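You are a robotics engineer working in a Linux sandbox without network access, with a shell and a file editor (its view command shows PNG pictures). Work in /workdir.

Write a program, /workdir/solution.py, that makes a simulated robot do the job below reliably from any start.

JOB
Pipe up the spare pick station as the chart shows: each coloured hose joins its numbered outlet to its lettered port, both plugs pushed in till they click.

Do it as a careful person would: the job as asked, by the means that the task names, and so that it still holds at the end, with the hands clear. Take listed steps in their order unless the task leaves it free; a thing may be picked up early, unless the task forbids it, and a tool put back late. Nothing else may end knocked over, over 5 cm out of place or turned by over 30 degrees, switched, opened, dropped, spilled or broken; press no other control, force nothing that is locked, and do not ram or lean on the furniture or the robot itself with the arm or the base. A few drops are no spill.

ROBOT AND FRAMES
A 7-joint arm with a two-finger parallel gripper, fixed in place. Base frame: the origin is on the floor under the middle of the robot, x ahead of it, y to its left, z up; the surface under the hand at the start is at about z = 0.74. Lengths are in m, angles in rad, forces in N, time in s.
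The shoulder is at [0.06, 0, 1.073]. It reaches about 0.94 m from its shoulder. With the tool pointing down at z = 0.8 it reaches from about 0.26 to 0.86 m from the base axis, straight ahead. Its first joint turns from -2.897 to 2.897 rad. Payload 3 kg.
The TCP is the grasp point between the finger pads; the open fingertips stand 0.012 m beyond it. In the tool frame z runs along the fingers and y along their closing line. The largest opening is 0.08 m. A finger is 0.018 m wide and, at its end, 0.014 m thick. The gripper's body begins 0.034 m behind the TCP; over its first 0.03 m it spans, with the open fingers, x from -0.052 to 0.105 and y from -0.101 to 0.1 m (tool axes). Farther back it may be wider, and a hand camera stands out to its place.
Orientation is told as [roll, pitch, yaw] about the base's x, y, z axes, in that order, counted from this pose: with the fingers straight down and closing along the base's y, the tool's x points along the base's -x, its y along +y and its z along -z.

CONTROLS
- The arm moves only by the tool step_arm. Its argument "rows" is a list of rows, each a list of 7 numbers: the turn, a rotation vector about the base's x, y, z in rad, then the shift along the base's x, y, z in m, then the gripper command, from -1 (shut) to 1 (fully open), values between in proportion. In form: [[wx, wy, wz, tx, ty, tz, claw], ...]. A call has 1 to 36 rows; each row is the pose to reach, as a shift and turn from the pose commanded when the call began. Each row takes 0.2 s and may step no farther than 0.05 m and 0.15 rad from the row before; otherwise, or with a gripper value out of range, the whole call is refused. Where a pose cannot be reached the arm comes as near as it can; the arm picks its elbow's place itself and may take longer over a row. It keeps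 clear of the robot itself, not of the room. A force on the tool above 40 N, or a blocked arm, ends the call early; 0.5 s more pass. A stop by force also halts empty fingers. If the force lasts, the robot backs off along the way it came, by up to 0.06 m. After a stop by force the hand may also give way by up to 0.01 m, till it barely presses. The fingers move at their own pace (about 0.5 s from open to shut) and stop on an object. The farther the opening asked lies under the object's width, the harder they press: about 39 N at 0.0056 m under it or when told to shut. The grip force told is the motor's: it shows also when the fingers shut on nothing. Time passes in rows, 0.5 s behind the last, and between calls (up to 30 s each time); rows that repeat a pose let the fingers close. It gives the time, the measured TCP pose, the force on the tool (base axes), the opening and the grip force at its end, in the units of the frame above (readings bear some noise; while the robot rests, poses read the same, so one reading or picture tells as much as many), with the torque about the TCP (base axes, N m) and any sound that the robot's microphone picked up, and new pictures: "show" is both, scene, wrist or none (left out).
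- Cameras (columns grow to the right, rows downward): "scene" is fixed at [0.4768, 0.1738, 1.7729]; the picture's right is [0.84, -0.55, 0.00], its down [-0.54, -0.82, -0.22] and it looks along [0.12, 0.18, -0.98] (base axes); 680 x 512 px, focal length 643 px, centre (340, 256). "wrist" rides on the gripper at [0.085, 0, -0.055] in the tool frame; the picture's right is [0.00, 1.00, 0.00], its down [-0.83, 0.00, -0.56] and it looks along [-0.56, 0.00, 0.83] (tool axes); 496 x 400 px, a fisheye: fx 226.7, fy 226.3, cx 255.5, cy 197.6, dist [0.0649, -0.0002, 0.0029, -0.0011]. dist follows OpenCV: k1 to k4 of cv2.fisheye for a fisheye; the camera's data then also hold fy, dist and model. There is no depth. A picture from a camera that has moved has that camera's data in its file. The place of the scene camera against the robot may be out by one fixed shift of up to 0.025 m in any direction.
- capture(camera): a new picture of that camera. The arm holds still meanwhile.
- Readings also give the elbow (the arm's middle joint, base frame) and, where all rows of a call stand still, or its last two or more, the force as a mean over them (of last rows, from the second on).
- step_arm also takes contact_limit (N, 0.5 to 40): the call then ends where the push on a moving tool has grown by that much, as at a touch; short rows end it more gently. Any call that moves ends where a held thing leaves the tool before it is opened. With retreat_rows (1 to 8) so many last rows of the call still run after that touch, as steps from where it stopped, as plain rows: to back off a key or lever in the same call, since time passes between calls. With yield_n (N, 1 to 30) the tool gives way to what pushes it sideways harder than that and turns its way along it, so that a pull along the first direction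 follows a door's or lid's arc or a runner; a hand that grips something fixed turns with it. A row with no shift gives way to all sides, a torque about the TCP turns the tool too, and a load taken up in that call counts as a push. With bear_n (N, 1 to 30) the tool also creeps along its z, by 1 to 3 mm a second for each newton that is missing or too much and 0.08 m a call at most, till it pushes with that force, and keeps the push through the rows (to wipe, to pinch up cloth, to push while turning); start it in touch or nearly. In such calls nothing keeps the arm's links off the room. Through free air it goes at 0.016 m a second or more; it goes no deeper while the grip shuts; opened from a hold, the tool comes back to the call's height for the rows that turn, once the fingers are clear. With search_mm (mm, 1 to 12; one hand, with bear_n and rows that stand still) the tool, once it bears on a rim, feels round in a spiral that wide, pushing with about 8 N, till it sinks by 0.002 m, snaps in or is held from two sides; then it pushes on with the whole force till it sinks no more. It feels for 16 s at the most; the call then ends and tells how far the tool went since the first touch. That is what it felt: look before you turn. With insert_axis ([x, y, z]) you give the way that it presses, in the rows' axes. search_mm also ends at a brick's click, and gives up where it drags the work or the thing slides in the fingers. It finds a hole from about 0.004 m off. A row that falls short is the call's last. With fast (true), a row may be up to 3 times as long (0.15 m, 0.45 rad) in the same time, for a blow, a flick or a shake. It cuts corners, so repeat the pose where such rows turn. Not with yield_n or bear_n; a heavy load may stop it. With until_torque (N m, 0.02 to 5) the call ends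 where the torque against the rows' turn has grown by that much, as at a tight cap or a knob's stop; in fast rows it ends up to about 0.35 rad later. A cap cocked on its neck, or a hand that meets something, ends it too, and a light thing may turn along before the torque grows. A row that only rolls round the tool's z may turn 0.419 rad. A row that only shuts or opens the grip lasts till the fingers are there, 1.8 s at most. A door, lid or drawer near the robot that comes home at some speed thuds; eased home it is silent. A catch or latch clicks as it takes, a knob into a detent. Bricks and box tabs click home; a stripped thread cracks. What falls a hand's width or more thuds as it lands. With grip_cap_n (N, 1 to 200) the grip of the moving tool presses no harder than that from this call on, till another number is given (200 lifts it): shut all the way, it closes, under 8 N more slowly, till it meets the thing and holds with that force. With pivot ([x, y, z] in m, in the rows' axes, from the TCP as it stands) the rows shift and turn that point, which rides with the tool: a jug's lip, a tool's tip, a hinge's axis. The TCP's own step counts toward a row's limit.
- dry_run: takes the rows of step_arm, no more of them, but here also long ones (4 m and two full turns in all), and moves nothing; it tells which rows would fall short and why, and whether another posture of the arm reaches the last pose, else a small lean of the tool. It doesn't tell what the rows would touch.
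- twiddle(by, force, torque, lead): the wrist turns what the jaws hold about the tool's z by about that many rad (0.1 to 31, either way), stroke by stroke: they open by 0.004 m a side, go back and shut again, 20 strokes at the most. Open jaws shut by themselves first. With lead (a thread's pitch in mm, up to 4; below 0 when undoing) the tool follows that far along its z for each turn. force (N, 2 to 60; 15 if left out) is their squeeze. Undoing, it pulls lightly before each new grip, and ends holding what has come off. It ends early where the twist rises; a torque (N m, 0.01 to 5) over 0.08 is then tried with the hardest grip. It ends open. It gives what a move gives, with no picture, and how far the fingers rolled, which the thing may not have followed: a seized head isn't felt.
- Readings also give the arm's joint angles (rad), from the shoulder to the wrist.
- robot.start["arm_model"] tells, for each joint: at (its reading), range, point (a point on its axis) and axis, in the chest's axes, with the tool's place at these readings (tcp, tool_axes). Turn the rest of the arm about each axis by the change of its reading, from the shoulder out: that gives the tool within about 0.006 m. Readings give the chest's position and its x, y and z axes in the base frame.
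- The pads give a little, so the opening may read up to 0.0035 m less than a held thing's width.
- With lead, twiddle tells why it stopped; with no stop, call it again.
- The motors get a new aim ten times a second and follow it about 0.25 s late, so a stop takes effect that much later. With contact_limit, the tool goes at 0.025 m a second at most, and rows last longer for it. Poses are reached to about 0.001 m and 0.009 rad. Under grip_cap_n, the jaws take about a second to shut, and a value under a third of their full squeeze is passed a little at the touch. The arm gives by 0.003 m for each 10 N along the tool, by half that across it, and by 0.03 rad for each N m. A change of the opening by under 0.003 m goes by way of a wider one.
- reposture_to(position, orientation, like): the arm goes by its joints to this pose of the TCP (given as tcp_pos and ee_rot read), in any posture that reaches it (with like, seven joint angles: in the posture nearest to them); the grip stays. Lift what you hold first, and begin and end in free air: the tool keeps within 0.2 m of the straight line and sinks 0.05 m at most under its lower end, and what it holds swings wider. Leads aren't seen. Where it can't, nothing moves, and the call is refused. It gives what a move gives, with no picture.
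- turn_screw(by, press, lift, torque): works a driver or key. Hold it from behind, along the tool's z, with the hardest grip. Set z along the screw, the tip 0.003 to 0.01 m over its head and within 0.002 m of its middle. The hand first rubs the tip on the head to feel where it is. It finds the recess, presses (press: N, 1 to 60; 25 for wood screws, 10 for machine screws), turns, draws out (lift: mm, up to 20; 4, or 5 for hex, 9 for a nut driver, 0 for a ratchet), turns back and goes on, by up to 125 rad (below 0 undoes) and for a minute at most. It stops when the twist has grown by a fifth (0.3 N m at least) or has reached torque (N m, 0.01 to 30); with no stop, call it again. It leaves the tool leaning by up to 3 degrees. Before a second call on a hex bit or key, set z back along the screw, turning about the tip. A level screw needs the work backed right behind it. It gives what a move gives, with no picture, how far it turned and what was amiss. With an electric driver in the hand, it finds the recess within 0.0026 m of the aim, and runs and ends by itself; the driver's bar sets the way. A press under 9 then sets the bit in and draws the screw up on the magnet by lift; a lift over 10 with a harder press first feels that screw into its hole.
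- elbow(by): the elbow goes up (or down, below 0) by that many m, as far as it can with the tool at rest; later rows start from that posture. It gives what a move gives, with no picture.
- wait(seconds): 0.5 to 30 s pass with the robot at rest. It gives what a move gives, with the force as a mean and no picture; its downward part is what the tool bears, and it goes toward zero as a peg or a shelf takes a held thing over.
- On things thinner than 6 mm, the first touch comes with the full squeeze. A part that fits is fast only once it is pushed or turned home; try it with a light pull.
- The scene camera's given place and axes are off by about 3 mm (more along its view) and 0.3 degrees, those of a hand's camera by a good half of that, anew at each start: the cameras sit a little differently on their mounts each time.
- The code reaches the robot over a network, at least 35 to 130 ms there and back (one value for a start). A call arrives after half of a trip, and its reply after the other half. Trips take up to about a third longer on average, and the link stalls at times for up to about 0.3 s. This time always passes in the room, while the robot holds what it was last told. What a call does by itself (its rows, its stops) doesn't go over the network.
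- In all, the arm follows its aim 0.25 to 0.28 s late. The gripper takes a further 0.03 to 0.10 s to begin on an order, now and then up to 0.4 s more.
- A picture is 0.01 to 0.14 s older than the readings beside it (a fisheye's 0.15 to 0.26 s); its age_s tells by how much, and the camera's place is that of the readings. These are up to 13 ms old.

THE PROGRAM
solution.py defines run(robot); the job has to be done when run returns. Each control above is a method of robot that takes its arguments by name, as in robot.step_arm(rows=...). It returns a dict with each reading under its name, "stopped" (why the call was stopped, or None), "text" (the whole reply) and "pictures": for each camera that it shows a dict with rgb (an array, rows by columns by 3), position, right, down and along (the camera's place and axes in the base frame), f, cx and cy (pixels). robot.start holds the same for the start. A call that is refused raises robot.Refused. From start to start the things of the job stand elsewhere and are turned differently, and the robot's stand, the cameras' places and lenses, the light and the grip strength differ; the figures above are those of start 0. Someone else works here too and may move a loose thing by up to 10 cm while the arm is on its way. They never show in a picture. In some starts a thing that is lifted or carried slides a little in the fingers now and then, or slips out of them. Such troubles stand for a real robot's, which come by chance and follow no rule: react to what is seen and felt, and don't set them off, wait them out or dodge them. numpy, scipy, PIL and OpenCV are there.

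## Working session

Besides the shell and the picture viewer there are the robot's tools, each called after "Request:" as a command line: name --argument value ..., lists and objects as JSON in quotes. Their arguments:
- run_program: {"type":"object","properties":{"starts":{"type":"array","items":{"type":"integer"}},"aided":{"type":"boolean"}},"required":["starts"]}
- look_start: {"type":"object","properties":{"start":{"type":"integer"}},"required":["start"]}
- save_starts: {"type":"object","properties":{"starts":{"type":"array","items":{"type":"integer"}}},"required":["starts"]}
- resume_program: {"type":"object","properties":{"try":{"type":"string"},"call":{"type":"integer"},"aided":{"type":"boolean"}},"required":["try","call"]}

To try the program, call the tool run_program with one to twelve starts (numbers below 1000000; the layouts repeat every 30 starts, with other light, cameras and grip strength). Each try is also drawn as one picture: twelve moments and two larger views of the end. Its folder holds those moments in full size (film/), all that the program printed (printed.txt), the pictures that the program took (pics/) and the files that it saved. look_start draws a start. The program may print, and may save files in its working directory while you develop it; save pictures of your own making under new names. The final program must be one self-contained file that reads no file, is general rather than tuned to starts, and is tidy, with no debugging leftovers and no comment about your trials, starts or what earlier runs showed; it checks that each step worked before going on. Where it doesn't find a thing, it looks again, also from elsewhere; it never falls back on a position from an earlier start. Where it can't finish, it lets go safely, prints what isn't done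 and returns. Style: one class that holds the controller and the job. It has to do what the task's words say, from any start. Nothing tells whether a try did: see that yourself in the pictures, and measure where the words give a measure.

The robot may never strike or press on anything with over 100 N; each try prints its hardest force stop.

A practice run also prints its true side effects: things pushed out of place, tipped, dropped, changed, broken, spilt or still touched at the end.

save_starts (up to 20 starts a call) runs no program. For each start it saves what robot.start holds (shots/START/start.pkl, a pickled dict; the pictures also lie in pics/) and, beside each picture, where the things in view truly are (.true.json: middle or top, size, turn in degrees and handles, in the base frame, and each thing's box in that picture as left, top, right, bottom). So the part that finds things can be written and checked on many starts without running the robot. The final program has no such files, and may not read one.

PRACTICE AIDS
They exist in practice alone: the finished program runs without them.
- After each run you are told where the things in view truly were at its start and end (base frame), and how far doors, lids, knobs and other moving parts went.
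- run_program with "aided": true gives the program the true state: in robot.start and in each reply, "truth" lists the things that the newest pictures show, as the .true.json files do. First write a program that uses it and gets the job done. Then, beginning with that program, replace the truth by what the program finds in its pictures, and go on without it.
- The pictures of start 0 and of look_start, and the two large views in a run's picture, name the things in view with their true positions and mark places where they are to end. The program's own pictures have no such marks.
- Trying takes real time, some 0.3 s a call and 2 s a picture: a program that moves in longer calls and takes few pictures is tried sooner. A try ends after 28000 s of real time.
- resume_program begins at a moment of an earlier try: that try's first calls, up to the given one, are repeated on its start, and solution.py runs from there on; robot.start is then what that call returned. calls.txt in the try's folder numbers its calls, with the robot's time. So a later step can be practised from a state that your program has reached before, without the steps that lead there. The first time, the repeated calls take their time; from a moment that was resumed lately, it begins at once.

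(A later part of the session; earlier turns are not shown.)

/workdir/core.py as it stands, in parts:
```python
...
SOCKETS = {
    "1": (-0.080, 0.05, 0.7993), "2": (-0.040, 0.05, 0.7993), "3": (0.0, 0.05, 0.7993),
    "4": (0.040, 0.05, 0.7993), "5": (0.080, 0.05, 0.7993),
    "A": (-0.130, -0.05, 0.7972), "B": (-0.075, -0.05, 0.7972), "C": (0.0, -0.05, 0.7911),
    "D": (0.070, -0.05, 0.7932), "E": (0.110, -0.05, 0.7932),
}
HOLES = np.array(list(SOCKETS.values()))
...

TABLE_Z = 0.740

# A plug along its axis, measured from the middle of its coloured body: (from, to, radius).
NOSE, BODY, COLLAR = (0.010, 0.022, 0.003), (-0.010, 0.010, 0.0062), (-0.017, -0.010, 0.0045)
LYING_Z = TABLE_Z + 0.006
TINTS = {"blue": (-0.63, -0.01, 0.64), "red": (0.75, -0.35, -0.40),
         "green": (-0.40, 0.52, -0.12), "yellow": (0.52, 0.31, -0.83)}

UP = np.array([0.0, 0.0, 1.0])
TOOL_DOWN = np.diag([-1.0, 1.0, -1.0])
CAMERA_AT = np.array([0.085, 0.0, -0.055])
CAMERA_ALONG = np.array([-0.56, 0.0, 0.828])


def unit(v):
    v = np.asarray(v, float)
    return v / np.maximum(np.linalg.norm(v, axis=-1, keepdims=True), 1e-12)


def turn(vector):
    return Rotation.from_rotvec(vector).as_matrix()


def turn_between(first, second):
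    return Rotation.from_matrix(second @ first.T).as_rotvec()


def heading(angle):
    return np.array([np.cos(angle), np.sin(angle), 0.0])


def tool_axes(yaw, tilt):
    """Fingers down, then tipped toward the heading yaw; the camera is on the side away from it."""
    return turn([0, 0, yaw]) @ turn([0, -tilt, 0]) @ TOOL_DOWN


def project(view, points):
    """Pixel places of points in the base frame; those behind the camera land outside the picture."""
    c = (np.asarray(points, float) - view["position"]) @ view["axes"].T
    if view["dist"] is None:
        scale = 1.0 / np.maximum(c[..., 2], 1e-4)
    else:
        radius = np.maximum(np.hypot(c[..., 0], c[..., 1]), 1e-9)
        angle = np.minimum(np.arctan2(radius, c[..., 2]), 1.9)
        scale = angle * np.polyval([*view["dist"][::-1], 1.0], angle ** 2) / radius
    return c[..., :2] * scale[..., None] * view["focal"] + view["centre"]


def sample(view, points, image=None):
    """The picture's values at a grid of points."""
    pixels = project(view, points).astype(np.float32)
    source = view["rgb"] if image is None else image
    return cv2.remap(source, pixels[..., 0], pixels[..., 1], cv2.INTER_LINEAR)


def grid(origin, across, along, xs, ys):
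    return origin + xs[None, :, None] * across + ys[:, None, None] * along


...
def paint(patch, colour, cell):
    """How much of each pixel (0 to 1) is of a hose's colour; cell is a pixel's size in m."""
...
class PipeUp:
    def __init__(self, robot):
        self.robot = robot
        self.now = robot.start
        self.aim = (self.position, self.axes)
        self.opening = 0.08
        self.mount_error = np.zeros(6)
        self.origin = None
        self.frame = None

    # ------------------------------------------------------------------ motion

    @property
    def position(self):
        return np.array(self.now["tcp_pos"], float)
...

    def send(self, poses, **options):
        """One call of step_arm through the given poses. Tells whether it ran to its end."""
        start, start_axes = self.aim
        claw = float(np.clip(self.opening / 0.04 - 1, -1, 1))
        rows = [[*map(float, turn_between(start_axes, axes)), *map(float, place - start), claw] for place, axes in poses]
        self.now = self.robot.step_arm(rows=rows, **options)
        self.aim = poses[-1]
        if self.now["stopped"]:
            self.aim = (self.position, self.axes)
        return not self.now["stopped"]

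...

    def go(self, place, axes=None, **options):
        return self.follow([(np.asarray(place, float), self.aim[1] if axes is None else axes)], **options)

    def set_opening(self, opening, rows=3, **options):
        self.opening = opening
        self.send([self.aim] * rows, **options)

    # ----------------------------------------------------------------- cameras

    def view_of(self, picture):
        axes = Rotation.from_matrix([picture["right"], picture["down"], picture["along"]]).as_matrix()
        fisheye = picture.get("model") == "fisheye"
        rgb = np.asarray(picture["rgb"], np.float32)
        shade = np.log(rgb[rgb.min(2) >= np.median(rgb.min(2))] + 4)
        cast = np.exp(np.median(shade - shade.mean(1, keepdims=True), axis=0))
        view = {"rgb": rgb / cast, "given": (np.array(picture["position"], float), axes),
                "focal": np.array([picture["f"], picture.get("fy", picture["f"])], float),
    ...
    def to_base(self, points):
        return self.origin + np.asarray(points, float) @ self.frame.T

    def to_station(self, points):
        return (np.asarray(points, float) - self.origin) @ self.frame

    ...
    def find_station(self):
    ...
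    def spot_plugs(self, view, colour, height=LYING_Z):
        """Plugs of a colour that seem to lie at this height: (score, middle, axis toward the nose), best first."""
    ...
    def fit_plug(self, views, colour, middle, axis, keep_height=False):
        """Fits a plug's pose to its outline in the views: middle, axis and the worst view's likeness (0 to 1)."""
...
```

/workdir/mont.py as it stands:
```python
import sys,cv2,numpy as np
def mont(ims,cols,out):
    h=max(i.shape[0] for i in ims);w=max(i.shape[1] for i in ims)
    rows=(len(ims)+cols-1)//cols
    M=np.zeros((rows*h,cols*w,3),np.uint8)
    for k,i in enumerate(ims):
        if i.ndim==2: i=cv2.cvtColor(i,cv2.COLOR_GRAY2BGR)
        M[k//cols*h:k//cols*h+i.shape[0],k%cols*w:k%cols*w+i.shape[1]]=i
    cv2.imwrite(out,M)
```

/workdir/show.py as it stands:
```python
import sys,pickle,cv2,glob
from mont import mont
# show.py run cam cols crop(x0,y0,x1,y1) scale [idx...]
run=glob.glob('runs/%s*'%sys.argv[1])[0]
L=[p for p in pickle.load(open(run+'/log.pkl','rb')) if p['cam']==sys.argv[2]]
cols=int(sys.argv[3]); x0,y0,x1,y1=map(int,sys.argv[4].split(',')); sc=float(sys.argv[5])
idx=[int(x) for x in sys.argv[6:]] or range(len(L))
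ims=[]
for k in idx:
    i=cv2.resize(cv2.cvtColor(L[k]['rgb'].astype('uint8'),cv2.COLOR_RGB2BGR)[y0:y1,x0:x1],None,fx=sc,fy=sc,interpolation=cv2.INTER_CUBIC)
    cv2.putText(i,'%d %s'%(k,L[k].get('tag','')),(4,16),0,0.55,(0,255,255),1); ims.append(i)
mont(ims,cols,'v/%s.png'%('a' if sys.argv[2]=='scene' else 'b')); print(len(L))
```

View /workdir/v/b.png

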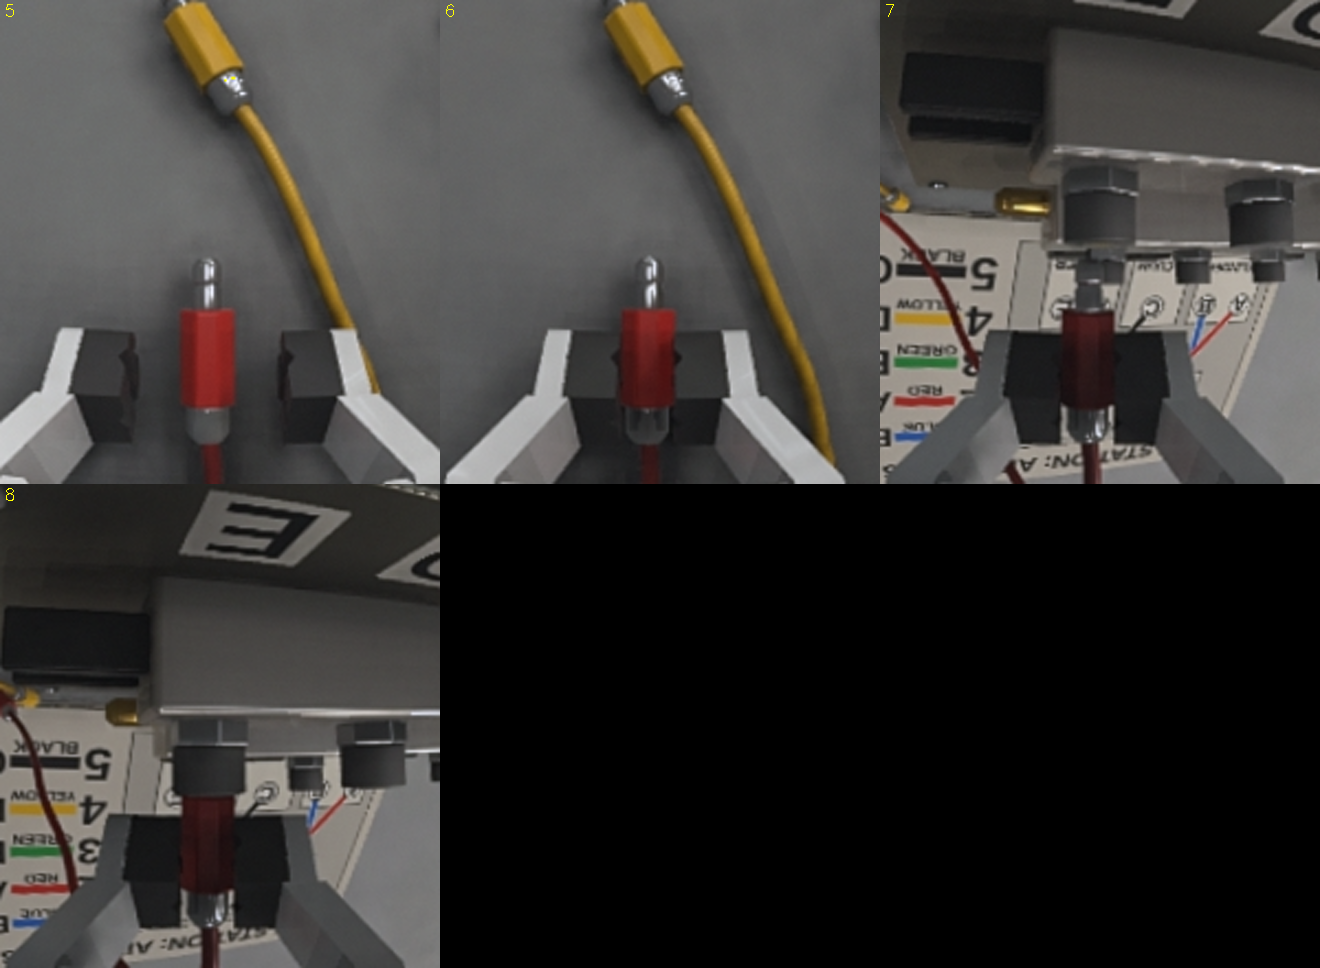

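```bash
cd /workdir; cp core.py core_v0.py; python3 - <<'E'
s=open('core.py').read()
s=s.replace('''TABLE_Z = 0.740
''','''TABLE_Z = 0.740
# What the hand has to keep clear of, in the same frame: (u from, u to, v from, v to, top).
FIXTURES = [
    (-0.370, 0.900, -0.165, 0.600, TABLE_Z), (-0.165, 0.165, -0.100, 0.105, 0.750),
    (-0.115, 0.125, 0.033, 0.094, 0.786), (0.125, 0.140, 0.040, 0.060, 0.778),
    (-0.150, -0.035, -0.066, -0.034, 0.785), (-0.015, 0.035, -0.066, -0.034, 0.777),
    (0.055, 0.150, -0.066, -0.034, 0.779), (-0.900, -0.385, -0.300, 0.600, 0.778),
    (-0.900, -0.470, -0.200, 0.600, 0.850), (0.440, 0.900, -0.165, 0.600, 0.850),
]
CHART_FOOT, CHART_SLOPE, CHART_TOP = 0.22, 0.5, 1.01

# The hand in the tool frame: (half width, outline in x and z). The fingers are added by their opening.
HAND_PARTS = [
    (0.101, [(-0.021, -0.034), (0.021, -0.034), (0.030, -0.107), (-0.030, -0.107)]),
    (0.012, [(-0.030, -0.046), (-0.052, -0.046), (-0.052, -0.086), (-0.030, -0.086)]),
    (0.014, [(0.073, -0.063), (0.097, -0.047), (0.112, -0.070), (0.088, -0.087)]),
    (0.045, [(-0.045, -0.107), (0.045, -0.107), (0.060, -0.300), (-0.060, -0.300)]),
]
FINGER_PARTS = [(0.014, [(-0.009, 0.012), (0.009, 0.012), (0.009, -0.010), (-0.009, -0.010)]),
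                (0.026, [(-0.010, -0.010), (0.010, -0.010), (0.010, -0.034), (-0.010, -0.034)])]
''')
s=s.replace('''UP = np.array''','''SLANT = np.radians(44)
TRAIL = 0.21
CRUISE_Z = 1.0

UP = np.array''')
s=s.replace('''def project(view''','''def wrap(angle):
    return (angle + np.pi) % (2 * np.pi) - np.pi


def bearing(place):
    """The direction in which a place lies from the shoulder."""
    return np.arctan2(place[1], place[0] - 0.06)


def yaw_and_tilt(place, axes):
    """A tool pose as a yaw within the wrist's range, followed by a rotation vector that tips the fingers."""
    rotation = axes @ TOOL_DOWN
    *_, z, w = Rotation.from_matrix(rotation).as_quat()
    middle = bearing(place) + np.pi / 4
    yaw = middle + wrap(2 * np.arctan2(z, w) - middle)
    return yaw, turn_between(np.eye(3), turn(-yaw * UP) @ rotation)


def shell(outline, left, right, gap=0.006):
    """Points all over the rim of an outline in x and z, drawn out along y."""
    corners = np.array(outline)
    rim = np.vstack([np.linspace(a, b, 2 + int(np.linalg.norm(b - a) / gap))
                     for a, b in zip(corners, np.roll(corners, -1, 0))])
    return np.array([(x, y, z) for y in np.linspace(left, right, 2 + int(abs(right - left) / gap)) for x, z in rim])


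HAND = np.vstack([shell(outline, -half, half) for half, outline in HAND_PARTS])
FINGER = np.vstack([shell(outline, 0, thickness, 0.004) for thickness, outline in FINGER_PARTS])


def project(view''')
s=s.replace('''        self.frame = None

''','''        self.frame = None
        self.seated = {}
        self.surveys = {}
        self.held = None

''',1)
a=s.index('    def send('); b=s.index('    def go(')
s=s[:a]+'''    def rows(self, poses):
        start, start_axes = self.aim
        claw = float(np.clip(self.opening / 0.04 - 1, -1, 1))
        return [[*map(float, turn_between(start_axes, axes)), *map(float, place - start), claw] for place, axes in poses]

    def send(self, poses, **options):
        """One call of step_arm through the given poses. Tells whether it ran to its end."""
        self.now = self.robot.step_arm(rows=self.rows(poses), **options)
        self.aim = (self.position, self.axes) if self.now["stopped"] else poses[-1]
        return not self.now["stopped"]

    def path(self, waypoints, step, swing):
        """Poses through the waypoints that never turn the wrist past its end stop."""
        poses, place = [], self.aim[0]
        yaw, tilt = yaw_and_tilt(*self.aim)
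        for goal, goal_axes in waypoints:
            goal_yaw, goal_tilt = yaw_and_tilt(goal, goal_axes)
            angle = np.hypot(goal_yaw - yaw, np.linalg.norm(goal_tilt - tilt))
            count = max(1, int(np.ceil(max(np.linalg.norm(goal - place) / step, angle / swing))))
            for k in np.arange(1, count + 1) / count:
                axes = turn((yaw + k * (goal_yaw - yaw)) * UP) @ turn(tilt + k * (goal_tilt - tilt)) @ TOOL_DOWN
                poses.append((place + k * (goal - place), axes))
            place, yaw, tilt = goal, goal_yaw, goal_tilt
        return poses

    def reaches(self, waypoints):
        return "would fall short" not in self.robot.dry_run(rows=self.rows(self.path(waypoints, 0.3, 0.6)[:36]))

    def follow(self, waypoints, step=0.045, swing=0.12, rest=0, **options):
        poses = self.path(waypoints, step, swing)
        poses += [poses[-1]] * rest
        return all(self.send(poses[k:k + 24], **options) for k in range(0, len(poses), 24))

'''+s[b:]
s=s.replace('''    # ----------------------------------------------------------------- cameras
''','''    def over(self, place, axes, height=CRUISE_Z):
        """Waypoints to a pose by way of a height that clears the hoses."""
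        start, start_axes = self.aim
        return [(np.r_[start[:2], max(start[2], height)], start_axes), (np.r_[place[:2], max(place[2], height)], axes),
                (place, axes)]

    def relax(self):
        """Brings a swung-out elbow or a flipped wrist back to the plain posture; the tool stays where it is."""
        joints = self.now["joint angles"]
        place, axes = self.aim
        if abs(joints[2]) > 0.4 or abs(joints[4]) > 2.0:
            like = [bearing(place), 0.2, 0.0, 2.0, 0.0, 0.9, bearing(place) - yaw_and_tilt(place, axes)[0]]
            try:
                self.now = self.robot.reposture_to(
                    position=place.tolist(), like=[float(angle) for angle in like],
                    orientation=Rotation.from_matrix(axes @ TOOL_DOWN).as_euler("xyz").tolist())
                self.aim = (self.position, self.axes)
            except self.robot.Refused:
                pass

    def clearance(self, place, axes, opening, floor=TABLE_Z):
        """How near the hand at this pose comes to anything rigid; the fingers may go down to the floor given."""
        boxes = FIXTURES + [(u - 0.008, u + 0.008, v - 0.008, v + 0.008, z) for u, v, z in HOLES]
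        boxes += [(u - 0.005, u + 0.005, v - 0.005, v + 0.005, z + 0.028) for u, v, z in map(SOCKETS.get, self.seated)]
        finger = FINGER + [0, opening / 2, 0]
        points = self.to_station(place + np.vstack([HAND, finger, finger * [1, -1, 1]]) @ axes.T)
        u, v, z = points.T
        gaps = [np.maximum((CHART_FOOT + CHART_SLOPE * (z - TABLE_Z) - v) / np.hypot(1, CHART_SLOPE), z - CHART_TOP).min()]
        for left, right, front, back, top in boxes:
            outside = np.array([np.maximum(left - u, u - right), np.maximum(front - v, v - back), z - top])
            gap = np.linalg.norm(np.maximum(outside, 0), axis=0) + np.minimum(outside.max(0), 0)
            gaps.append(gap[:len(HAND) if top <= floor else None].min())
        return min(gaps)

    # ----------------------------------------------------------------- cameras
''')
s+='''
    # -------------------------------------------------------------- finding

    def outward(self, degrees):
        """The level direction at this angle in the station's frame: 0 is to the right, 90 toward the chart."""
        return self.frame @ heading(np.radians(degrees))

    def pointing(self, degrees, tilt):
        """Tool axes with the camera toward this direction of the station; a tilt above 0 lowers the camera."""
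        return self.frame @ tool_axes(np.radians(degrees + 180), tilt)

    def survey(self, side):
        """A picture from above of the table to the left (-1) or right (1) of the station."""
        axes = self.pointing(90 - 90 * side, -0.45)
        place = self.to_base([0.27 * side, 0.03, TABLE_Z]) - axes @ (CAMERA_ALONG * 0.32 + CAMERA_AT)
        self.opening = 0.08
        near = np.linalg.norm(place - self.aim[0]) < 0.12
        self.follow([(place, axes)] if near else self.over(place, axes), rest=1)
        self.relax()
        self.surveys[side] = self.look()
        return self.surveys[side]

    def loose_plugs(self, side, colour):
        """The plugs of a colour that lie on one side of the station, as (middle, axis)."""
        view = self.survey(side)
        plugs = []
        for _, middle, axis in self.spot_plugs(view, colour)[:6]:
            u, v, _ = self.to_station(middle)
            if 0.15 < u * side < (0.44 if side > 0 else 0.375):
                middle, axis, likeness = self.fit_plug([view], colour, middle, axis, keep_height=True)
                if likeness > 0.84:
                    plugs.append((middle, axis))
        return plugs

    def clutter(self, side, colour):
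        """A function that tells how far points on the table are from the hoses of other colours."""
        cell = 0.001
        us, vs = np.arange(-0.46, 0.52, cell), np.arange(-0.22, 0.40, cell)
        patch = sample(self.surveys[side], grid(self.to_base([0, 0, TABLE_Z + 0.003]), *self.frame.T[:2], us, vs))
        others = [other for other in (*TINTS, "black") if other != colour and other not in self.seated.values()]
        taken = sum((paint(patch, other, cell) > 0.4 for other in others), np.zeros(patch.shape[:2]))
        room = cv2.distanceTransform(np.uint8(taken == 0), cv2.DIST_L2, 3) * cell

        def distance(points):
            columns, rows = np.rint((self.to_station(points)[:, :2] - [us[0], vs[0]]) / cell).astype(int).T
            return room[np.clip(rows, 0, len(vs) - 1), np.clip(columns, 0, len(us) - 1)].min()

        return distance

    def best_spot(self, spots, side, colour):
        """Of the spots (middle, axis, cost), the one where a plug is best picked up for plugging."""
        distance = self.clutter(side, colour)

        def cost(spot):
            middle, axis, extra = spot
            u, v, _ = self.to_station(middle + 0.02 * axis)
            room = distance(middle + np.outer([-0.018, -0.006, 0.006, 0.018], axis))
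            gap = self.clearance(*self.grasp_pose(middle, axis, SLANT), 0.03)
            return (extra + max(0.025 - room, 0) / 0.025 + 3 * max(0.010 - gap, 0) / 0.010
                    + max(-0.11 - v, -0.345 - u, u - 0.40, 0) / 0.015)

        return min(spots, key=cost)[:2]

    def trail_spot(self, socket, side, colour, wish):
        spots = [(np.r_[self.to_base(SOCKETS[socket])[:2], LYING_Z] + TRAIL * self.outward(wish + off),
                  self.outward(wish + off), abs(off) / 60) for off in range(-40, 41, 4)]
        return self.best_spot(spots, side, colour)

    # --------------------------------------------------------------- picking

    @staticmethod
    def grasp_pose(middle, axis, slant, flip=False):
        """The tool's pose on a lying plug, with the fingers at the angle slant to the way its nose points."""
        top = unit(UP - axis * axis[2])
        z = np.cos(slant) * axis - np.sin(slant) * top
        x = (np.sin(slant) * axis + np.cos(slant) * top) * (-1 if flip else 1)
        place = middle - 0.0083 * np.cos(slant) * axis + (0.012 * np.sin(slant) + 0.009 * abs(np.cos(slant)) - 0.005) * top
        place[2] = max(place[2], TABLE_Z + 0.001 + 0.012 * abs(z[2]) + 0.009 * abs(x[2]))
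        return place, np.column_stack([x, np.cross(z, x), z])

    def measure(self, colour, middle, axis, slant, flip):
        """Looks at a plug from close by, from two sides. Gives its pose, or None if it is not there."""
        place, axes = self.grasp_pose(middle, axis, slant, flip)
        level = unit(np.cross(axes[:, 1], UP))
        stand = place + 0.075 * UP - 0.03 * level
        self.opening = 0.08
        views = []
        for sideways in (0.055, -0.055):
            goal = stand + sideways * axes[:, 1]
            self.follow([(goal, axes)] if views else self.over(goal, axes, 0.92), rest=1)
            views.append(self.look())
        flat = self.fit_plug(views, colour, middle, axis, keep_height=True)
        free = self.fit_plug(views, colour, flat[0], flat[1])
        self.debug("measure", colour, flat, free)
        lifted = free[0][2] > LYING_Z + 0.002 and free[2] > flat[2]
        middle, axis, likeness = free if lifted else flat
        return (middle, axis) if likeness > 0.8 else None

    def gauge(self, colour):
        """How far the held plug has slid along its axis, by the ends of its coloured body; None if it isn't seen."""
        view = self.look()
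        middle, axis = self.position + self.axes @ self.held[0], self.axes @ self.held[1]
        cell = 0.00025
        lengths = np.arange(-0.030, 0.030, cell)
        facing = unit(view["position"] - middle)
        strip = sample(view, grid(middle + 0.005 * facing, self.axes[:, 1], axis, np.arange(-8, 9) * 0.0004, lengths))
        if colour == "black":
            cover = -np.log(strip.mean((1, 2)) + 8)
        else:
            cover = paint(strip, colour, cell).mean(1)
        ends = np.repeat([-1, 1, 0, 1, -1], [16, 16, 48, 16, 16]) / 32
        score = np.correlate(cover, ends)
        k = score.argmax()
        shift = lengths[k] + (len(ends) - 1) / 2 * cell
        self.debug("gauge", colour, shift, score[k])
        return shift if score[k] > 0.15 else None

    def holds(self):
        return 0.008 < self.now["gripper_width"] < 0.0135

    def pick(self, colour, middle, axis, slant, flip=False):
        seen = self.measure(colour, middle, axis, slant, flip)
        if seen is None:
            return False
        middle, axis = seen
        place, axes = self.grasp_pose(middle, axis, slant, flip)
        if self.clearance(place, axes, 0.024) < 0.001:
            return False
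        self.opening = 0.024
        if self.go(place + 0.04 * UP, axes) and self.follow([(place + 0.005 * UP, axes), (place, axes)], step=0.012, rest=1):
            self.set_opening(0.0)
            self.held = (self.axes.T @ (middle - self.position) * [1, 0, 1], unit(self.axes.T @ axis * [1, 0, 1]))
            if self.holds() and self.regauge(colour):
                return True
        self.let_go(0.05 * UP)
        return False

    def regauge(self, colour):
        shift = self.gauge(colour) if self.holds() else None
        if shift is None:
            return False
        self.held = (self.held[0] + shift * self.held[1], self.held[1])
        return True

    def let_go(self, retreat):
        self.set_opening(0.022, rows=2)
        self.held = None
        self.go(self.aim[0] + retreat, step=0.02)

    def shift_plug(self, colour, middle, axis, goal, goal_axis):
        """Moves a plug that the hand cannot take at a slant to a spot where it can."""
        options = []
        for slant in np.radians([90, 75, 105, 60, 120]):
            for flip in (False, True):
                start, end = self.grasp_pose(middle, axis, slant, flip), self.grasp_pose(goal, goal_axis, slant, flip)
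                gap = min(self.clearance(*start, 0.024), self.clearance(*end, 0.024))
                swing = abs(yaw_and_tilt(*start)[0] - yaw_and_tilt(*end)[0])
                if gap > 0.002 and swing < np.pi:
                    options.append((abs(slant - np.pi / 2) - 100 * min(gap, 0.008) + 0.01 * flip, slant, flip, start, end))
        for _, slant, flip, start, end in sorted(options, key=lambda option: option[0]):
            lift = 0.03 * UP
            if self.reaches([(start[0] + 0.075 * UP, start[1]), start, end]):
                if self.pick(colour, middle, axis, slant, flip):
                    self.follow([(start[0] + lift, start[1]), (end[0] + lift, end[1])], step=0.025)
                    self.go(end[0] + 0.003 * UP, step=0.012)
                    self.let_go(0.08 * UP)
                return

    # -------------------------------------------------------------- plugging

    def plug_pose(self, socket, lean, held, height):
        """The tool's pose, leaning toward lean, that has a held plug upright with its tip this high over a socket."""
        middle, axis = held
        axes = self.pointing(lean, np.arctan2(axis[0], axis[2]))
        return self.to_base(SOCKETS[socket]) + height * UP - axes @ (middle + NOSE[1] * axis), axes

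    def leans(self, socket, wish, held):
        """The directions in which the hand has room to lean at a socket, nearest to the wish first."""
        for lean in sorted(range(wish - 50, wish + 51, 5), key=lambda lean: abs(lean - wish)):
            if self.clearance(*self.plug_pose(socket, lean, held, -0.012), 0.022) > 0.002:
                yield lean

    def laying_route(self, socket, lean, spot, start):
        """Waypoints that lift a hose clear and lay it down so that its free plug lands on the spot."""
        place, axes = start
        stage, lean_axes = self.plug_pose(socket, lean, self.held_or_planned(), 0.045)
        goal, trail = spot
        crossing = self.to_station(place)[0] * self.to_station(goal)[0] < 0
        height = 1.19 if crossing and self.seated else 1.08 if crossing else 1.02
        upright = self.pointing(lean, 0.0)
        own = turn(yaw_and_tilt(place, axes)[0] * UP) @ TOOL_DOWN
        above = goal - 0.01 * trail
        return [(place + 0.05 * UP, axes), (np.r_[place[:2], height], own), (np.r_[above[:2], height], upright),
                (np.r_[above[:2], 0.97], upright), (stage, lean_axes)]

    def tethered_route(self, socket, lean, start):
        """Waypoints that take a hose's second plug over the other hoses to a socket."""
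        place, axes = start
        stage, lean_axes = self.plug_pose(socket, lean, self.held_or_planned(), 0.045)
        own = turn(yaw_and_tilt(place, axes)[0] * UP) @ TOOL_DOWN
        inward = unit((self.origin - place) * [1, 1, 0])
        outside = stage + 0.02 * self.outward(lean)
        return [(place + 0.03 * UP, axes), (np.r_[(place + 0.09 * inward)[:2], 0.93], own),
                (np.r_[outside[:2], 0.96], self.pointing(lean, 0.3)), (stage, lean_axes)]

    def held_or_planned(self):
        if self.held:
            return self.held
        middle = np.array([0.0, 0.0, LYING_Z])
        place, axes = self.grasp_pose(middle, heading(0), SLANT)
        return axes.T @ (middle - place), axes.T @ heading(0)

    def depth(self, socket):
        return SOCKETS[socket][2] - self.to_station(self.position + self.axes @ (self.held[0] + NOSE[1] * self.held[1]))[2]

    def insert(self, colour, socket, lean):
        """Pushes the held plug home and tries it with a light pull."""
        for _ in range(3):
            if not self.regauge(colour):
                return False
            self.go(*self.plug_pose(socket, lean, self.held, 0.002), step=0.015, rest=1)
            self.send([self.aim] * 3, bear_n=24, search_mm=5, insert_axis=[0, 0, -1])
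            clicked = "heard" in self.now
            self.debug("insert", socket, self.now.get("heard"), self.depth(socket))
            if clicked and self.depth(socket) > 0.008:
                self.seated[socket] = colour
                self.look()
                self.let_go(-0.06 * self.axes[:, 2])
                return True
            self.go(*self.plug_pose(socket, lean, self.held, 0.03), step=0.01)
        return False

    def plug_in(self, colour, socket, wish, side, trail=None):
        """Takes a loose plug of a hose to a socket. trail is (side, direction) for the hose's free end."""
        plugs = self.loose_plugs(side, colour)
        self.debug("plugs", colour, [(self.to_station(m), a @ self.frame) for m, a in plugs])
        if not plugs:
            return False
        spot = self.trail_spot(socket, trail[0], colour, trail[1]) if trail else None

        def route(lean, start):
            waypoints = self.laying_route(socket, lean, spot, start) if trail else self.tethered_route(socket, lean, start)
            return waypoints + [self.plug_pose(socket, lean, self.held_or_planned(), -0.012)]

        plugs.sort(key=lambda plug: self.to_station(plug[0])[1])
        for middle, axis in plugs:
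            start = self.grasp_pose(middle, axis, SLANT)
            self.debug("gap", self.clearance(*start, 0.024), spot and (self.to_station(spot[0]), spot[1] @ self.frame))
            if self.clearance(*start, 0.024) > 0.003 and self.reaches([(start[0] + 0.075 * UP, start[1]), start]):
                if not self.pick(colour, middle, axis, SLANT):
                    return False
                lean = next((lean for lean in self.leans(socket, wish, self.held) if self.reaches(route(lean, self.aim))), None)
                self.debug("lean", lean)
                if lean is None:
                    self.let_go(0.05 * UP)
                    raise RuntimeError("no lean")
                self.follow(route(lean, self.aim)[:-1], step=0.03, rest=1)
                if not self.insert(colour, socket, lean):
                    raise RuntimeError("no insert")
                return True
        middle, axis = plugs[0]
        if trail:
            spots = [(self.to_base([side * u, v, LYING_Z]), turn(np.radians(angle) * UP) @ axis, 0)
                     for u in np.arange(0.23, 0.34, 0.015) for v in self.to_station(middle)[1] + np.array([0, 0.03])
                     for angle in (-40, -20, 0, 20, 40)]
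            goal = self.best_spot([(m, a, np.linalg.norm(m - middle) / 0.2 + (1 - a @ axis)) for m, a, _ in spots], side, colour)
        else:
            first = next(name for name, tint in self.seated.items() if tint == colour)
            goal = self.trail_spot(first, side, colour, 90 - 90 * side)
        self.debug("shift", self.to_station(goal[0]), goal[1] @ self.frame)
        self.shift_plug(colour, middle, axis, *goal)
        return False

    def debug(self, *values):
        pass
'''
open('core.py','w').write(s)
E
cat > dev.py <<'E'
import sys,pickle,time,numpy as np,traceback
np.set_printoptions(precision=4,suppress=True,linewidth=220)
import core
from core import *
def fmt(x):
    if isinstance(x,(float,np.floating)): return '%.4f'%x
    if isinstance(x,(list,tuple)): return '('+' '.join(map(fmt,x))+')'
    return str(x)
class Dev(PipeUp):
    def __init__(s,robot):
        s.log=[]; s.f=open('dev.txt','w'); s.g=open('calls_dev.txt','w'); s.tag=''; s.T=[]; super().__init__(robot)
    def note(s,*a): print('%6.1f'%s.now['time_s'],*map(fmt,a),file=s.f,flush=True)
    def debug(s,*a):
        if a[0]=='measure':
            out=[]
            for m,ax,lk in a[2:]:
                t=s.near(a[1],m)
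                e=None if t is None else ((m+0.0025*ax-t['centre'])@np.c_[unit(ax*[1,1,0]),np.cross(UP,unit(ax*[1,1,0])),UP]*1000).round(1)
                out+=['| err',e,'yaw %.1f'%((np.degrees(np.arctan2(ax[1],ax[0]))-t['yaw'])%180-90) if t else '','z %.4f pitch %.1f lk %.2f'%(m[2],np.degrees(np.arcsin(ax[2])),lk)]
            s.note('measure',a[1],*out); return
        if a[0]=='gauge':
            m=s.position+s.axes@s.held[0]; t=s.near(a[1],m)
            if t:
                ax=s.axes@s.held[1]; e=(t['centre']-m-0.0025*ax)@np.c_[ax,s.axes[:,1],np.cross(ax,s.axes[:,1])]*1000
                a=(*a,'true shift',e.round(1),'w',s.now['gripper_width'])
        s.note(*a)
    def near(s,col,m):
        T=[t for t in s.T if t['name']==col+' hose plug']
        return min(T,key=lambda t:np.linalg.norm(t['centre']-m)) if T else None
    def send(s,poses,**o):
        r=super().send(poses,**o); n=s.now
        err=np.linalg.norm(s.position-poses[-1][0]); ang=np.linalg.norm(turn_between(poses[-1][1],s.axes))
        print('%6.1f'%n['time_s'],len(poses),s.to_station(s.position) if s.origin is not None else '','F',n.get('mean force',n['ft_force']),'w',n['gripper_width'],'q',np.round(n['joint angles'],2),o,file=s.g,flush=True)
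        if n['stopped']: s.note('   STOP',n['stopped'][:110])
        elif err>0.003 or ang>0.03: s.note('   SHORT',err,ang,np.round(n['joint angles'],2))
        if 'heard' in n: s.note('   HEARD',n['heard'])
        return r
    def reaches(s,w):
        r=s.robot.dry_run(rows=s.rows(s.path(w,0.3,0.6)[:36]))
        if 'would fall short' in r: s.note('   dry',len(s.path(w,0.3,0.6)),r['would fall short'][:110])
        return 'would fall short' not in r
    def look(s,camera='wrist',tag=None):
        r=s.robot.capture(camera=camera); s.T=r.get('truth') or []
        v=s.view_of(r['pictures'][camera])
        s.log.append({**v,'rgb':v['rgb'].clip(0,255).astype(np.uint8),'cam':camera,'tag':'%s %.0f'%(tag or sys._getframe(1).f_code.co_name,s.now['time_s']),'t':s.now['time_s'],'truth':s.T,'held':s.held,'origin':s.origin,'frame':s.frame,'seated':dict(s.seated)}); return v
    def st(s,t=''):
        o=s.now; s.note(t,o['tcp_pos'],'err',(s.position-s.aim[0])*1000,turn_between(s.aim[1],s.axes).round(3),'F',o.get('mean force',o['ft_force']),'w',o['gripper_width'],o['grasp_force'],'q',np.round(o['joint angles'],2))
    def save(s): pickle.dump(s.log,open('log.pkl','wb'))
E
cat > solution.py <<'E'
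import sys; sys.path.insert(0,'/workdir')
from dev import *
def run(robot):
    a=Dev(robot)
    try: job(a,robot)
    except Exception: a.note(traceback.format_exc())
    finally: a.save()
PLAN=[('red',1,'A',290,(-1,170),'2',130),('blue',-1,'1',135,(-1,200),'B',285),('green',-1,'E',290,(1,0),'3',45),('yellow',1,'4',45,(1,0),'D',290),('black',-1,'5',45,(1,-15),'C',280)]
def job(a,robot):
    a.note(a.find_station(),a.origin,a.mount_error)
    a.survey(-1)
    for col,side,s1,l1,tr,s2,l2 in PLAN:
        if tr[0] not in a.surveys: a.survey(tr[0])
        if not any(a.plug_in(col,s1,l1,side,tr) for _ in range(3)): return
        a.go(a.aim[0]+[0,0,0.1]); 
        if not any(a.plug_in(col,s2,l2,tr[0]) for _ in range(3)): return
        a.go(a.aim[0]+[0,0,0.1]); a.look('scene')
E
python3 -c "
from core import *
import time,pickle
print(HAND.shape,FINGER.shape)
class R: pass
r=R(); r.start=pickle.load(open('shots/21/start.pkl','rb')); a=PipeUp(r); a.origin=np.array([.51,.257,0]); a.frame=turn([0,0,-np.pi/4])
h=a.held_or_planned(); print(h)
t=time.time()
for seated,s,w in [('','A',290),('A','2',130),('A2','1',135),('A21','B',285),('A21B','E',290),('A21BE','3',45),('A21BE3','4',45),('A21BE34','D',290),('A21BE34D','5',45),('A21BE34D5','C',280)]:
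    a.seated={k:'x' for k in seated}; print(s,sorted(a.leans(s,w,h)))
print((time.time()-t)/210)
"
```

```text
(3834, 3) (370, 3)
(array([-0.00290922,  0.        ,  0.0111094 ]), array([0.69465837, 0.        , 0.7193398 ]))
A [240, 245, 250, 255, 260, 265, 270, 275, 280, 285, 290, 295, 300, 305, 310, 315, 320, 325, 330, 335, 340]
2 [80, 85, 90, 95, 100, 105, 110, 115, 120, 125, 130, 135, 140, 145, 150, 155, 160, 165, 170, 175, 180]
1 [85, 90, 95, 100, 105, 110, 115, 120, 125, 130, 135, 140, 145, 150, 155, 160, 165, 170, 175, 185]
B [240, 245, 250, 255, 260, 265, 270, 275, 280, 285, 290, 295, 300, 305, 310, 315, 320, 325, 330, 335]
E [240, 245, 250, 255, 260, 265, 270, 275, 280, 285, 290, 295, 300, 305, 310, 315, 320, 325, 330, 335, 340]
3 [35, 40, 45, 50, 55, 60, 65, 70, 75, 80, 85, 90, 95]
4 [-5, 0, 5, 10, 15, 20, 25, 30, 35, 40, 45, 50, 55, 60, 65, 70, 75, 80, 85, 90, 95]
D [240, 245, 250, 255, 260, 265, 270, 275]
5 [-5, 0, 5, 10, 15, 20, 25, 30, 35, 40, 45, 50, 55, 60, 65, 70, 75, 80, 85, 90, 95]
C [245, 250, 255, 260, 265, 270, 275, 280, 285, 290]
0.0015306109473818825
```

Request:
run_program --starts '[21]' --aided true

```text
start 21: the program ran to its end; ended at 125 s after 83 calls; force stops 0; side effects: none; picture: runs/009_start21/film.png
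truly, at the start (base frame, m): blue air hose middle [0.396, 0.422, 0.743]; blue hose plug middle [0.498, 0.52, 0.746], turned -43.0 degrees; blue hose plug middle [0.302, 0.316, 0.746], turned -43.0 degrees; red air hose middle [0.794, 0.11, 0.743]; red hose plug middle [0.916, 0.182, 0.746], turned -62.0 degrees; red hose plug middle [0.667, 0.048, 0.746], turned -62.0 degrees; green air hose middle [0.453, 0.492, 0.744]; green hose plug middle [0.548, 0.597, 0.746], turned -41.0 degrees; green hose plug middle [0.373, 0.377, 0.746], turned -33.0 degrees; yellow air hose middle [0.688, 0.128, 0.743]; yellow hose plug middle [0.763, 0.248, 0.746], turned -34.0 degrees; yellow hose plug middle [0.606, 0.013, 0.746], turned -34.0 degrees; black air hose middle [0.412, 0.516, 0.743]; black hose plug middle [0.512, 0.617, 0.746], turned -43.0 degrees; black hose plug middle [0.319, 0.409, 0.746], turned -43.0 degrees
truly, at the end (base frame, m): blue air hose middle [0.396, 0.422, 0.743]; blue hose plug middle [0.498, 0.52, 0.746], turned -43.0 degrees; blue hose plug middle [0.302, 0.316, 0.746], turned -43.0 degrees; red air hose middle [0.457, 0.314, 0.875]; red hose plug middle [0.518, 0.32, 0.808], turned -21.0 degrees; red hose plug middle [0.384, 0.313, 0.806], turned -3.0 degrees; green air hose middle [0.453, 0.492, 0.744]; green hose plug middle [0.548, 0.597, 0.746], turned -41.0 degrees; green hose plug middle [0.373, 0.377, 0.746], turned -33.0 degrees; yellow air hose middle [0.688, 0.128, 0.743]; yellow hose plug middle [0.763, 0.248, 0.746], turned -34.0 degrees; yellow hose plug middle [0.606, 0.013, 0.746], turned -34.0 degrees; black air hose middle [0.409, 0.519, 0.743]; black hose plug middle [0.511, 0.617, 0.746], turned -44.0 degrees; black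 hose plug middle [0.32, 0.41, 0.746], turned -38.0 degrees; folded teal t-shirt middle [0.115, 0.748, 0.788], turned -45.0 degrees
```

```bash
cd /workdir; cut -c1-260 runs/009*/dev.txt
```

```text
  15.9 85 [0.511  0.2571 0.0004] [ 0.0023  0.0001  0.0019  0.0001 -0.0043  0.0004]
  31.3 plugs red (([0.3387 0.2312 0.746 ] [0.2902 0.957  0.    ]) ([ 0.2585 -0.036   0.746 ] [-0.2906 -0.9569  0.    ]))
  31.3 gap 0.0104 ([-0.3247  0.0287  0.7456] [-0.9272  0.3746  0.    ])
  38.0 measure red | err [ 1.7 -0.1  0.4] yaw 0.9 z 0.7464 pitch 0.0 lk 0.97 | err [ 1.5 -0.1 -0.4] yaw 1.0 z 0.7458 pitch -3.3 lk 0.97
  42.1 gauge red -0.0009 0.8479 true shift [-0.9  0.1  0.4] w 0.0105
  42.1 lean 290
  52.9 gauge red -0.0004 0.4681 true shift [-1.1  0.7  0.6] w 0.0105
  58.0    STOP stopped in row 3: it sank and bears again, or is held from two sides; the commanded pose is now the measured o
  58.0    HEARD snap
  58.0 insert A snap 0.0117
  70.2 plugs red (([-0.242   0.0957  0.746 ] [-0.9662  0.2579  0.    ]))
  70.2 gap 0.0013 None
  70.2 shift [-0.3218  0.0354  0.7456] [-0.9135  0.4067  0.    ]
  74.7 measure red | err [ 1.   0.5 -1.6] yaw 6.7 z 0.7464 pitch 0.0 lk 0.91 | err [ 1.9  0.6 -0.2] yaw 6.0 z 0.7483 pitch -12.9 lk 0.97
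  78.8 gauge red -0.0059 0.3531 true shift [-1.9  0.7  0.2] w 0.0105
  90.5 plugs red (([-0.3187  0.0365  0.746 ] [-0.9953  0.0972  0.    ]))
  90.5 gap 0.0104 None
  94.4 measure red | err [ 1.8 -0.2 -1.6] yaw 2.1 z 0.7464 pitch 0.0 lk 0.91 | err [ 1.6 -0.2  0.8] yaw 1.9 z 0.7495 pitch -16.4 lk 0.97
  98.6 gauge red -0.0009 0.7076 true shift [-1.3 -0.1  1.2] w 0.0105
  98.6 lean 130
 103.5 gauge red -0.0001 0.4533 true shift [-0.3 -0.2  1. ] w 0.0105
 109.3    STOP stopped in row 3: it sank and bears again, or is held from two sides; the commanded pose is now the measured o
 109.3    HEARD snap
 109.3 insert 2 snap 0.0145
 120.7 plugs blue (([-0.1967  0.1751  0.746 ] [-0.0496  0.9988  0.    ]) ([-0.1911 -0.1044  0.746 ] [ 0.0201 -0.9998  0.    ]))
 120.7 gap -0.0139 ([-0.2819 -0.0079  0.7456] [-0.9613 -0.2756  0.    ])
 120.7 gap 0.0068 ([-0.2819 -0.0079  0.7456] [-0.9613 -0.2756  0.    ])
 120.7    dry 9 row 6, 7 (row 6: joint 5, 6 at its end (1 is at the shoulder); short by 0.003 m and 0.489 rad; another posture
 120.7 shift [-0.23   -0.0744  0.746 ] [ 0.3609 -0.9326  0.    ]
 122.5 plugs blue (([-0.1963  0.1753  0.746 ] [-0.0339  0.9994  0.    ]) ([-0.1909 -0.1043  0.746 ] [ 0.0223 -0.9998  0.    ]))
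 122.5 gap -0.0139 ([-0.2819 -0.0079  0.7456] [-0.9613 -0.2756  0.    ])
 122.5 gap 0.0063 ([-0.2819 -0.0079  0.7456] [-0.9613 -0.2756  0.    ])
 122.5    dry 9 row 6, 7 (row 6: joint 5, 6 at its end (1 is at the shoulder); short by 0.003 m and 0.506 rad; another posture
 122.5 shift [-0.245  -0.0743  0.746 ] [ 0.3629 -0.9318  0.    ]
 124.2 plugs blue (([-0.1963  0.1752  0.746 ] [-0.0289  0.9996  0.    ]) ([-0.1909 -0.1043  0.746 ] [ 0.0259 -0.9997  0.    ]))
 124.2 gap -0.0139 ([-0.2819 -0.0079  0.7456] [-0.9613 -0.2756  0.    ])
 124.2 gap 0.0061 ([-0.2819 -0.0079  0.7456] [-0.9613 -0.2756  0.    ])
 124.2    dry 9 row 6, 7 (row 6: joint 5, 6 at its end (1 is at the shoulder); short by 0.003 m and 0.506 rad; another posture
 124.2 shift [-0.245  -0.0743  0.746 ] [ 0.3662 -0.9305  0.    ]
```

```bash
cd /workdir; python3 show.py 009 wrist 4 0,0,496,400 0.8 7 10 11 12 13 14 15 17 18 19 22 24; python3 show.py 009 scene 1 100,100,600,450 1.6
```

```text
25
1
```

View /workdir/v/b.png

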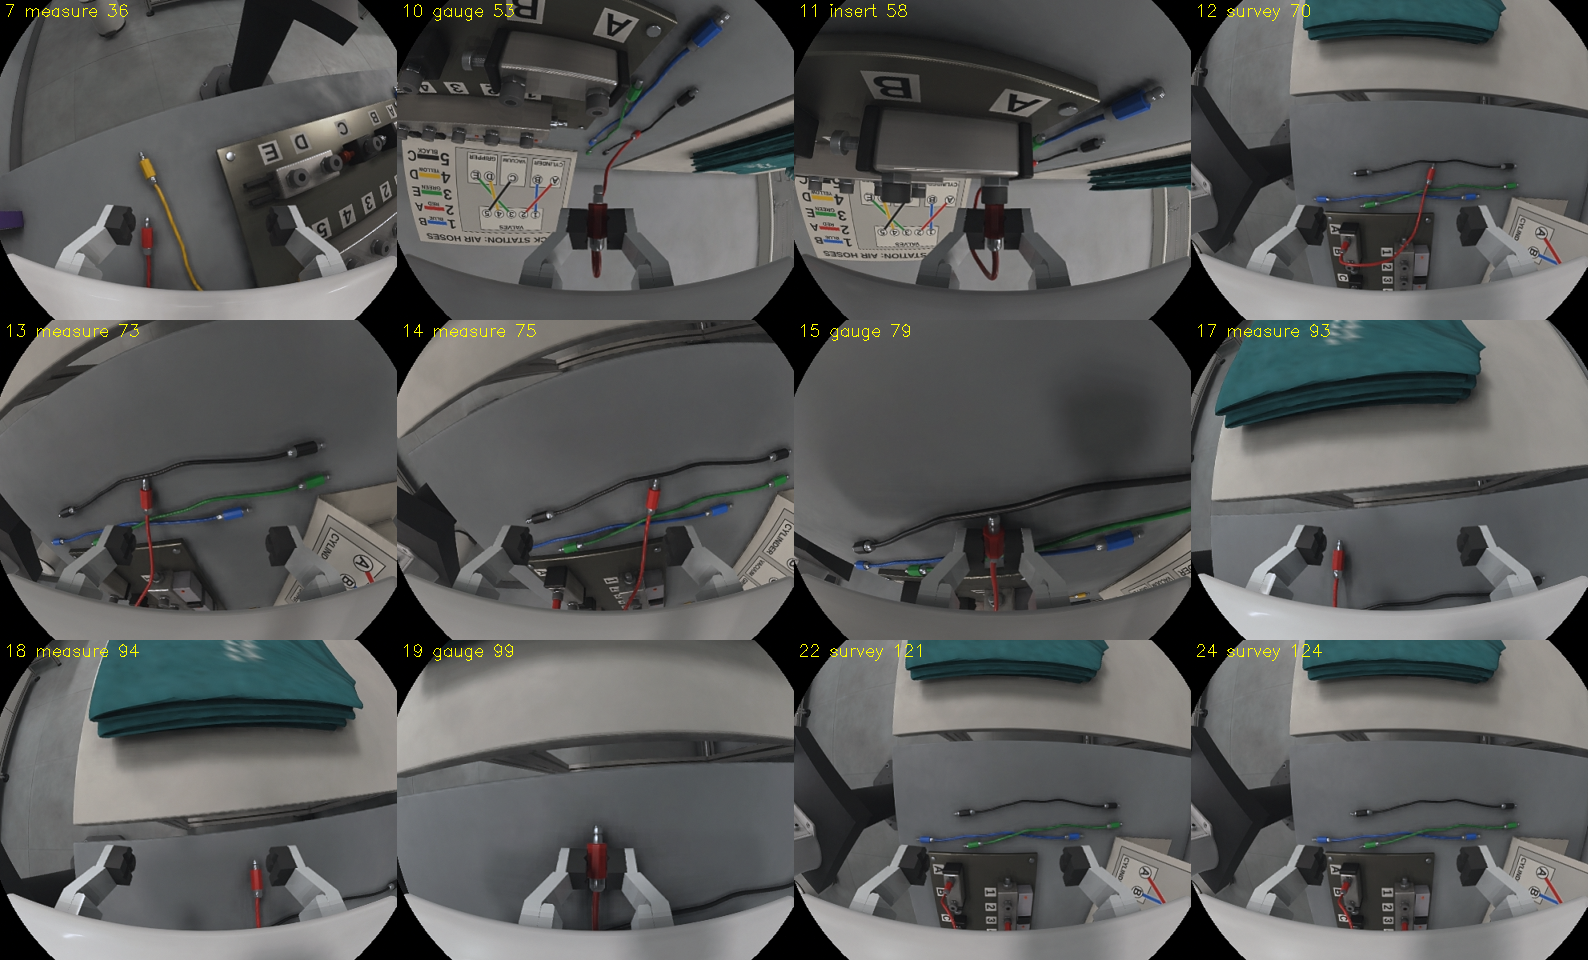

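View /workdir/v/a.png

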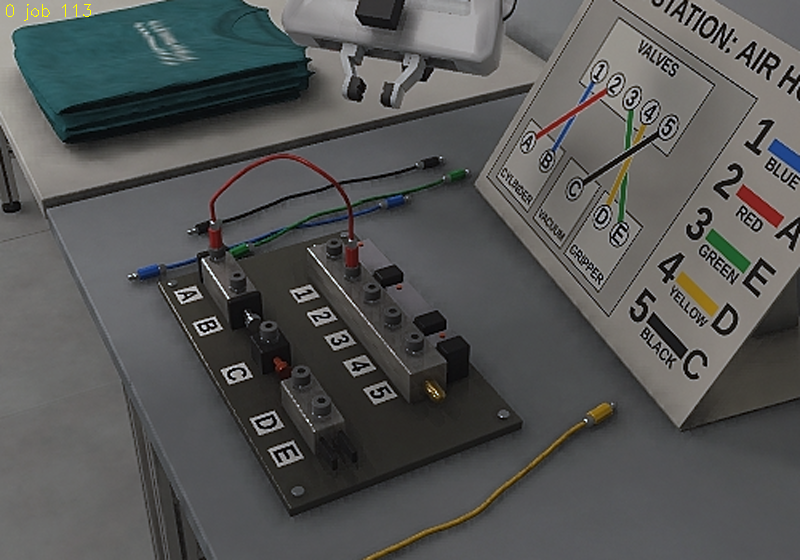

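```bash
cd /workdir; cat > t_f.py <<'E'
from core import *
import pickle,cam
L=[p for p in pickle.load(open('runs/009_start21/log.pkl','rb')) if p['cam']=='wrist']
v=L[19]; p,R=v['tool']; print(v['width'])
ims=[]
for x in (0.009,):
    ys=np.arange(-0.06,0.06,0.00012); zs=np.arange(-0.05,0.03,0.00012)
    im=sample(v,grid(p+R[:,0]*x,R[:,1],R[:,2],ys,zs))[...,::-1]
    ims.append(cam.grid(np.ascontiguousarray(im),(-0.06,0.06),(-0.05,0.03),0.00012,0.005))
cv2.imwrite('v/b.png',np.hstack(ims))
E
python3 t_f.py
```

```text
0.0105
```

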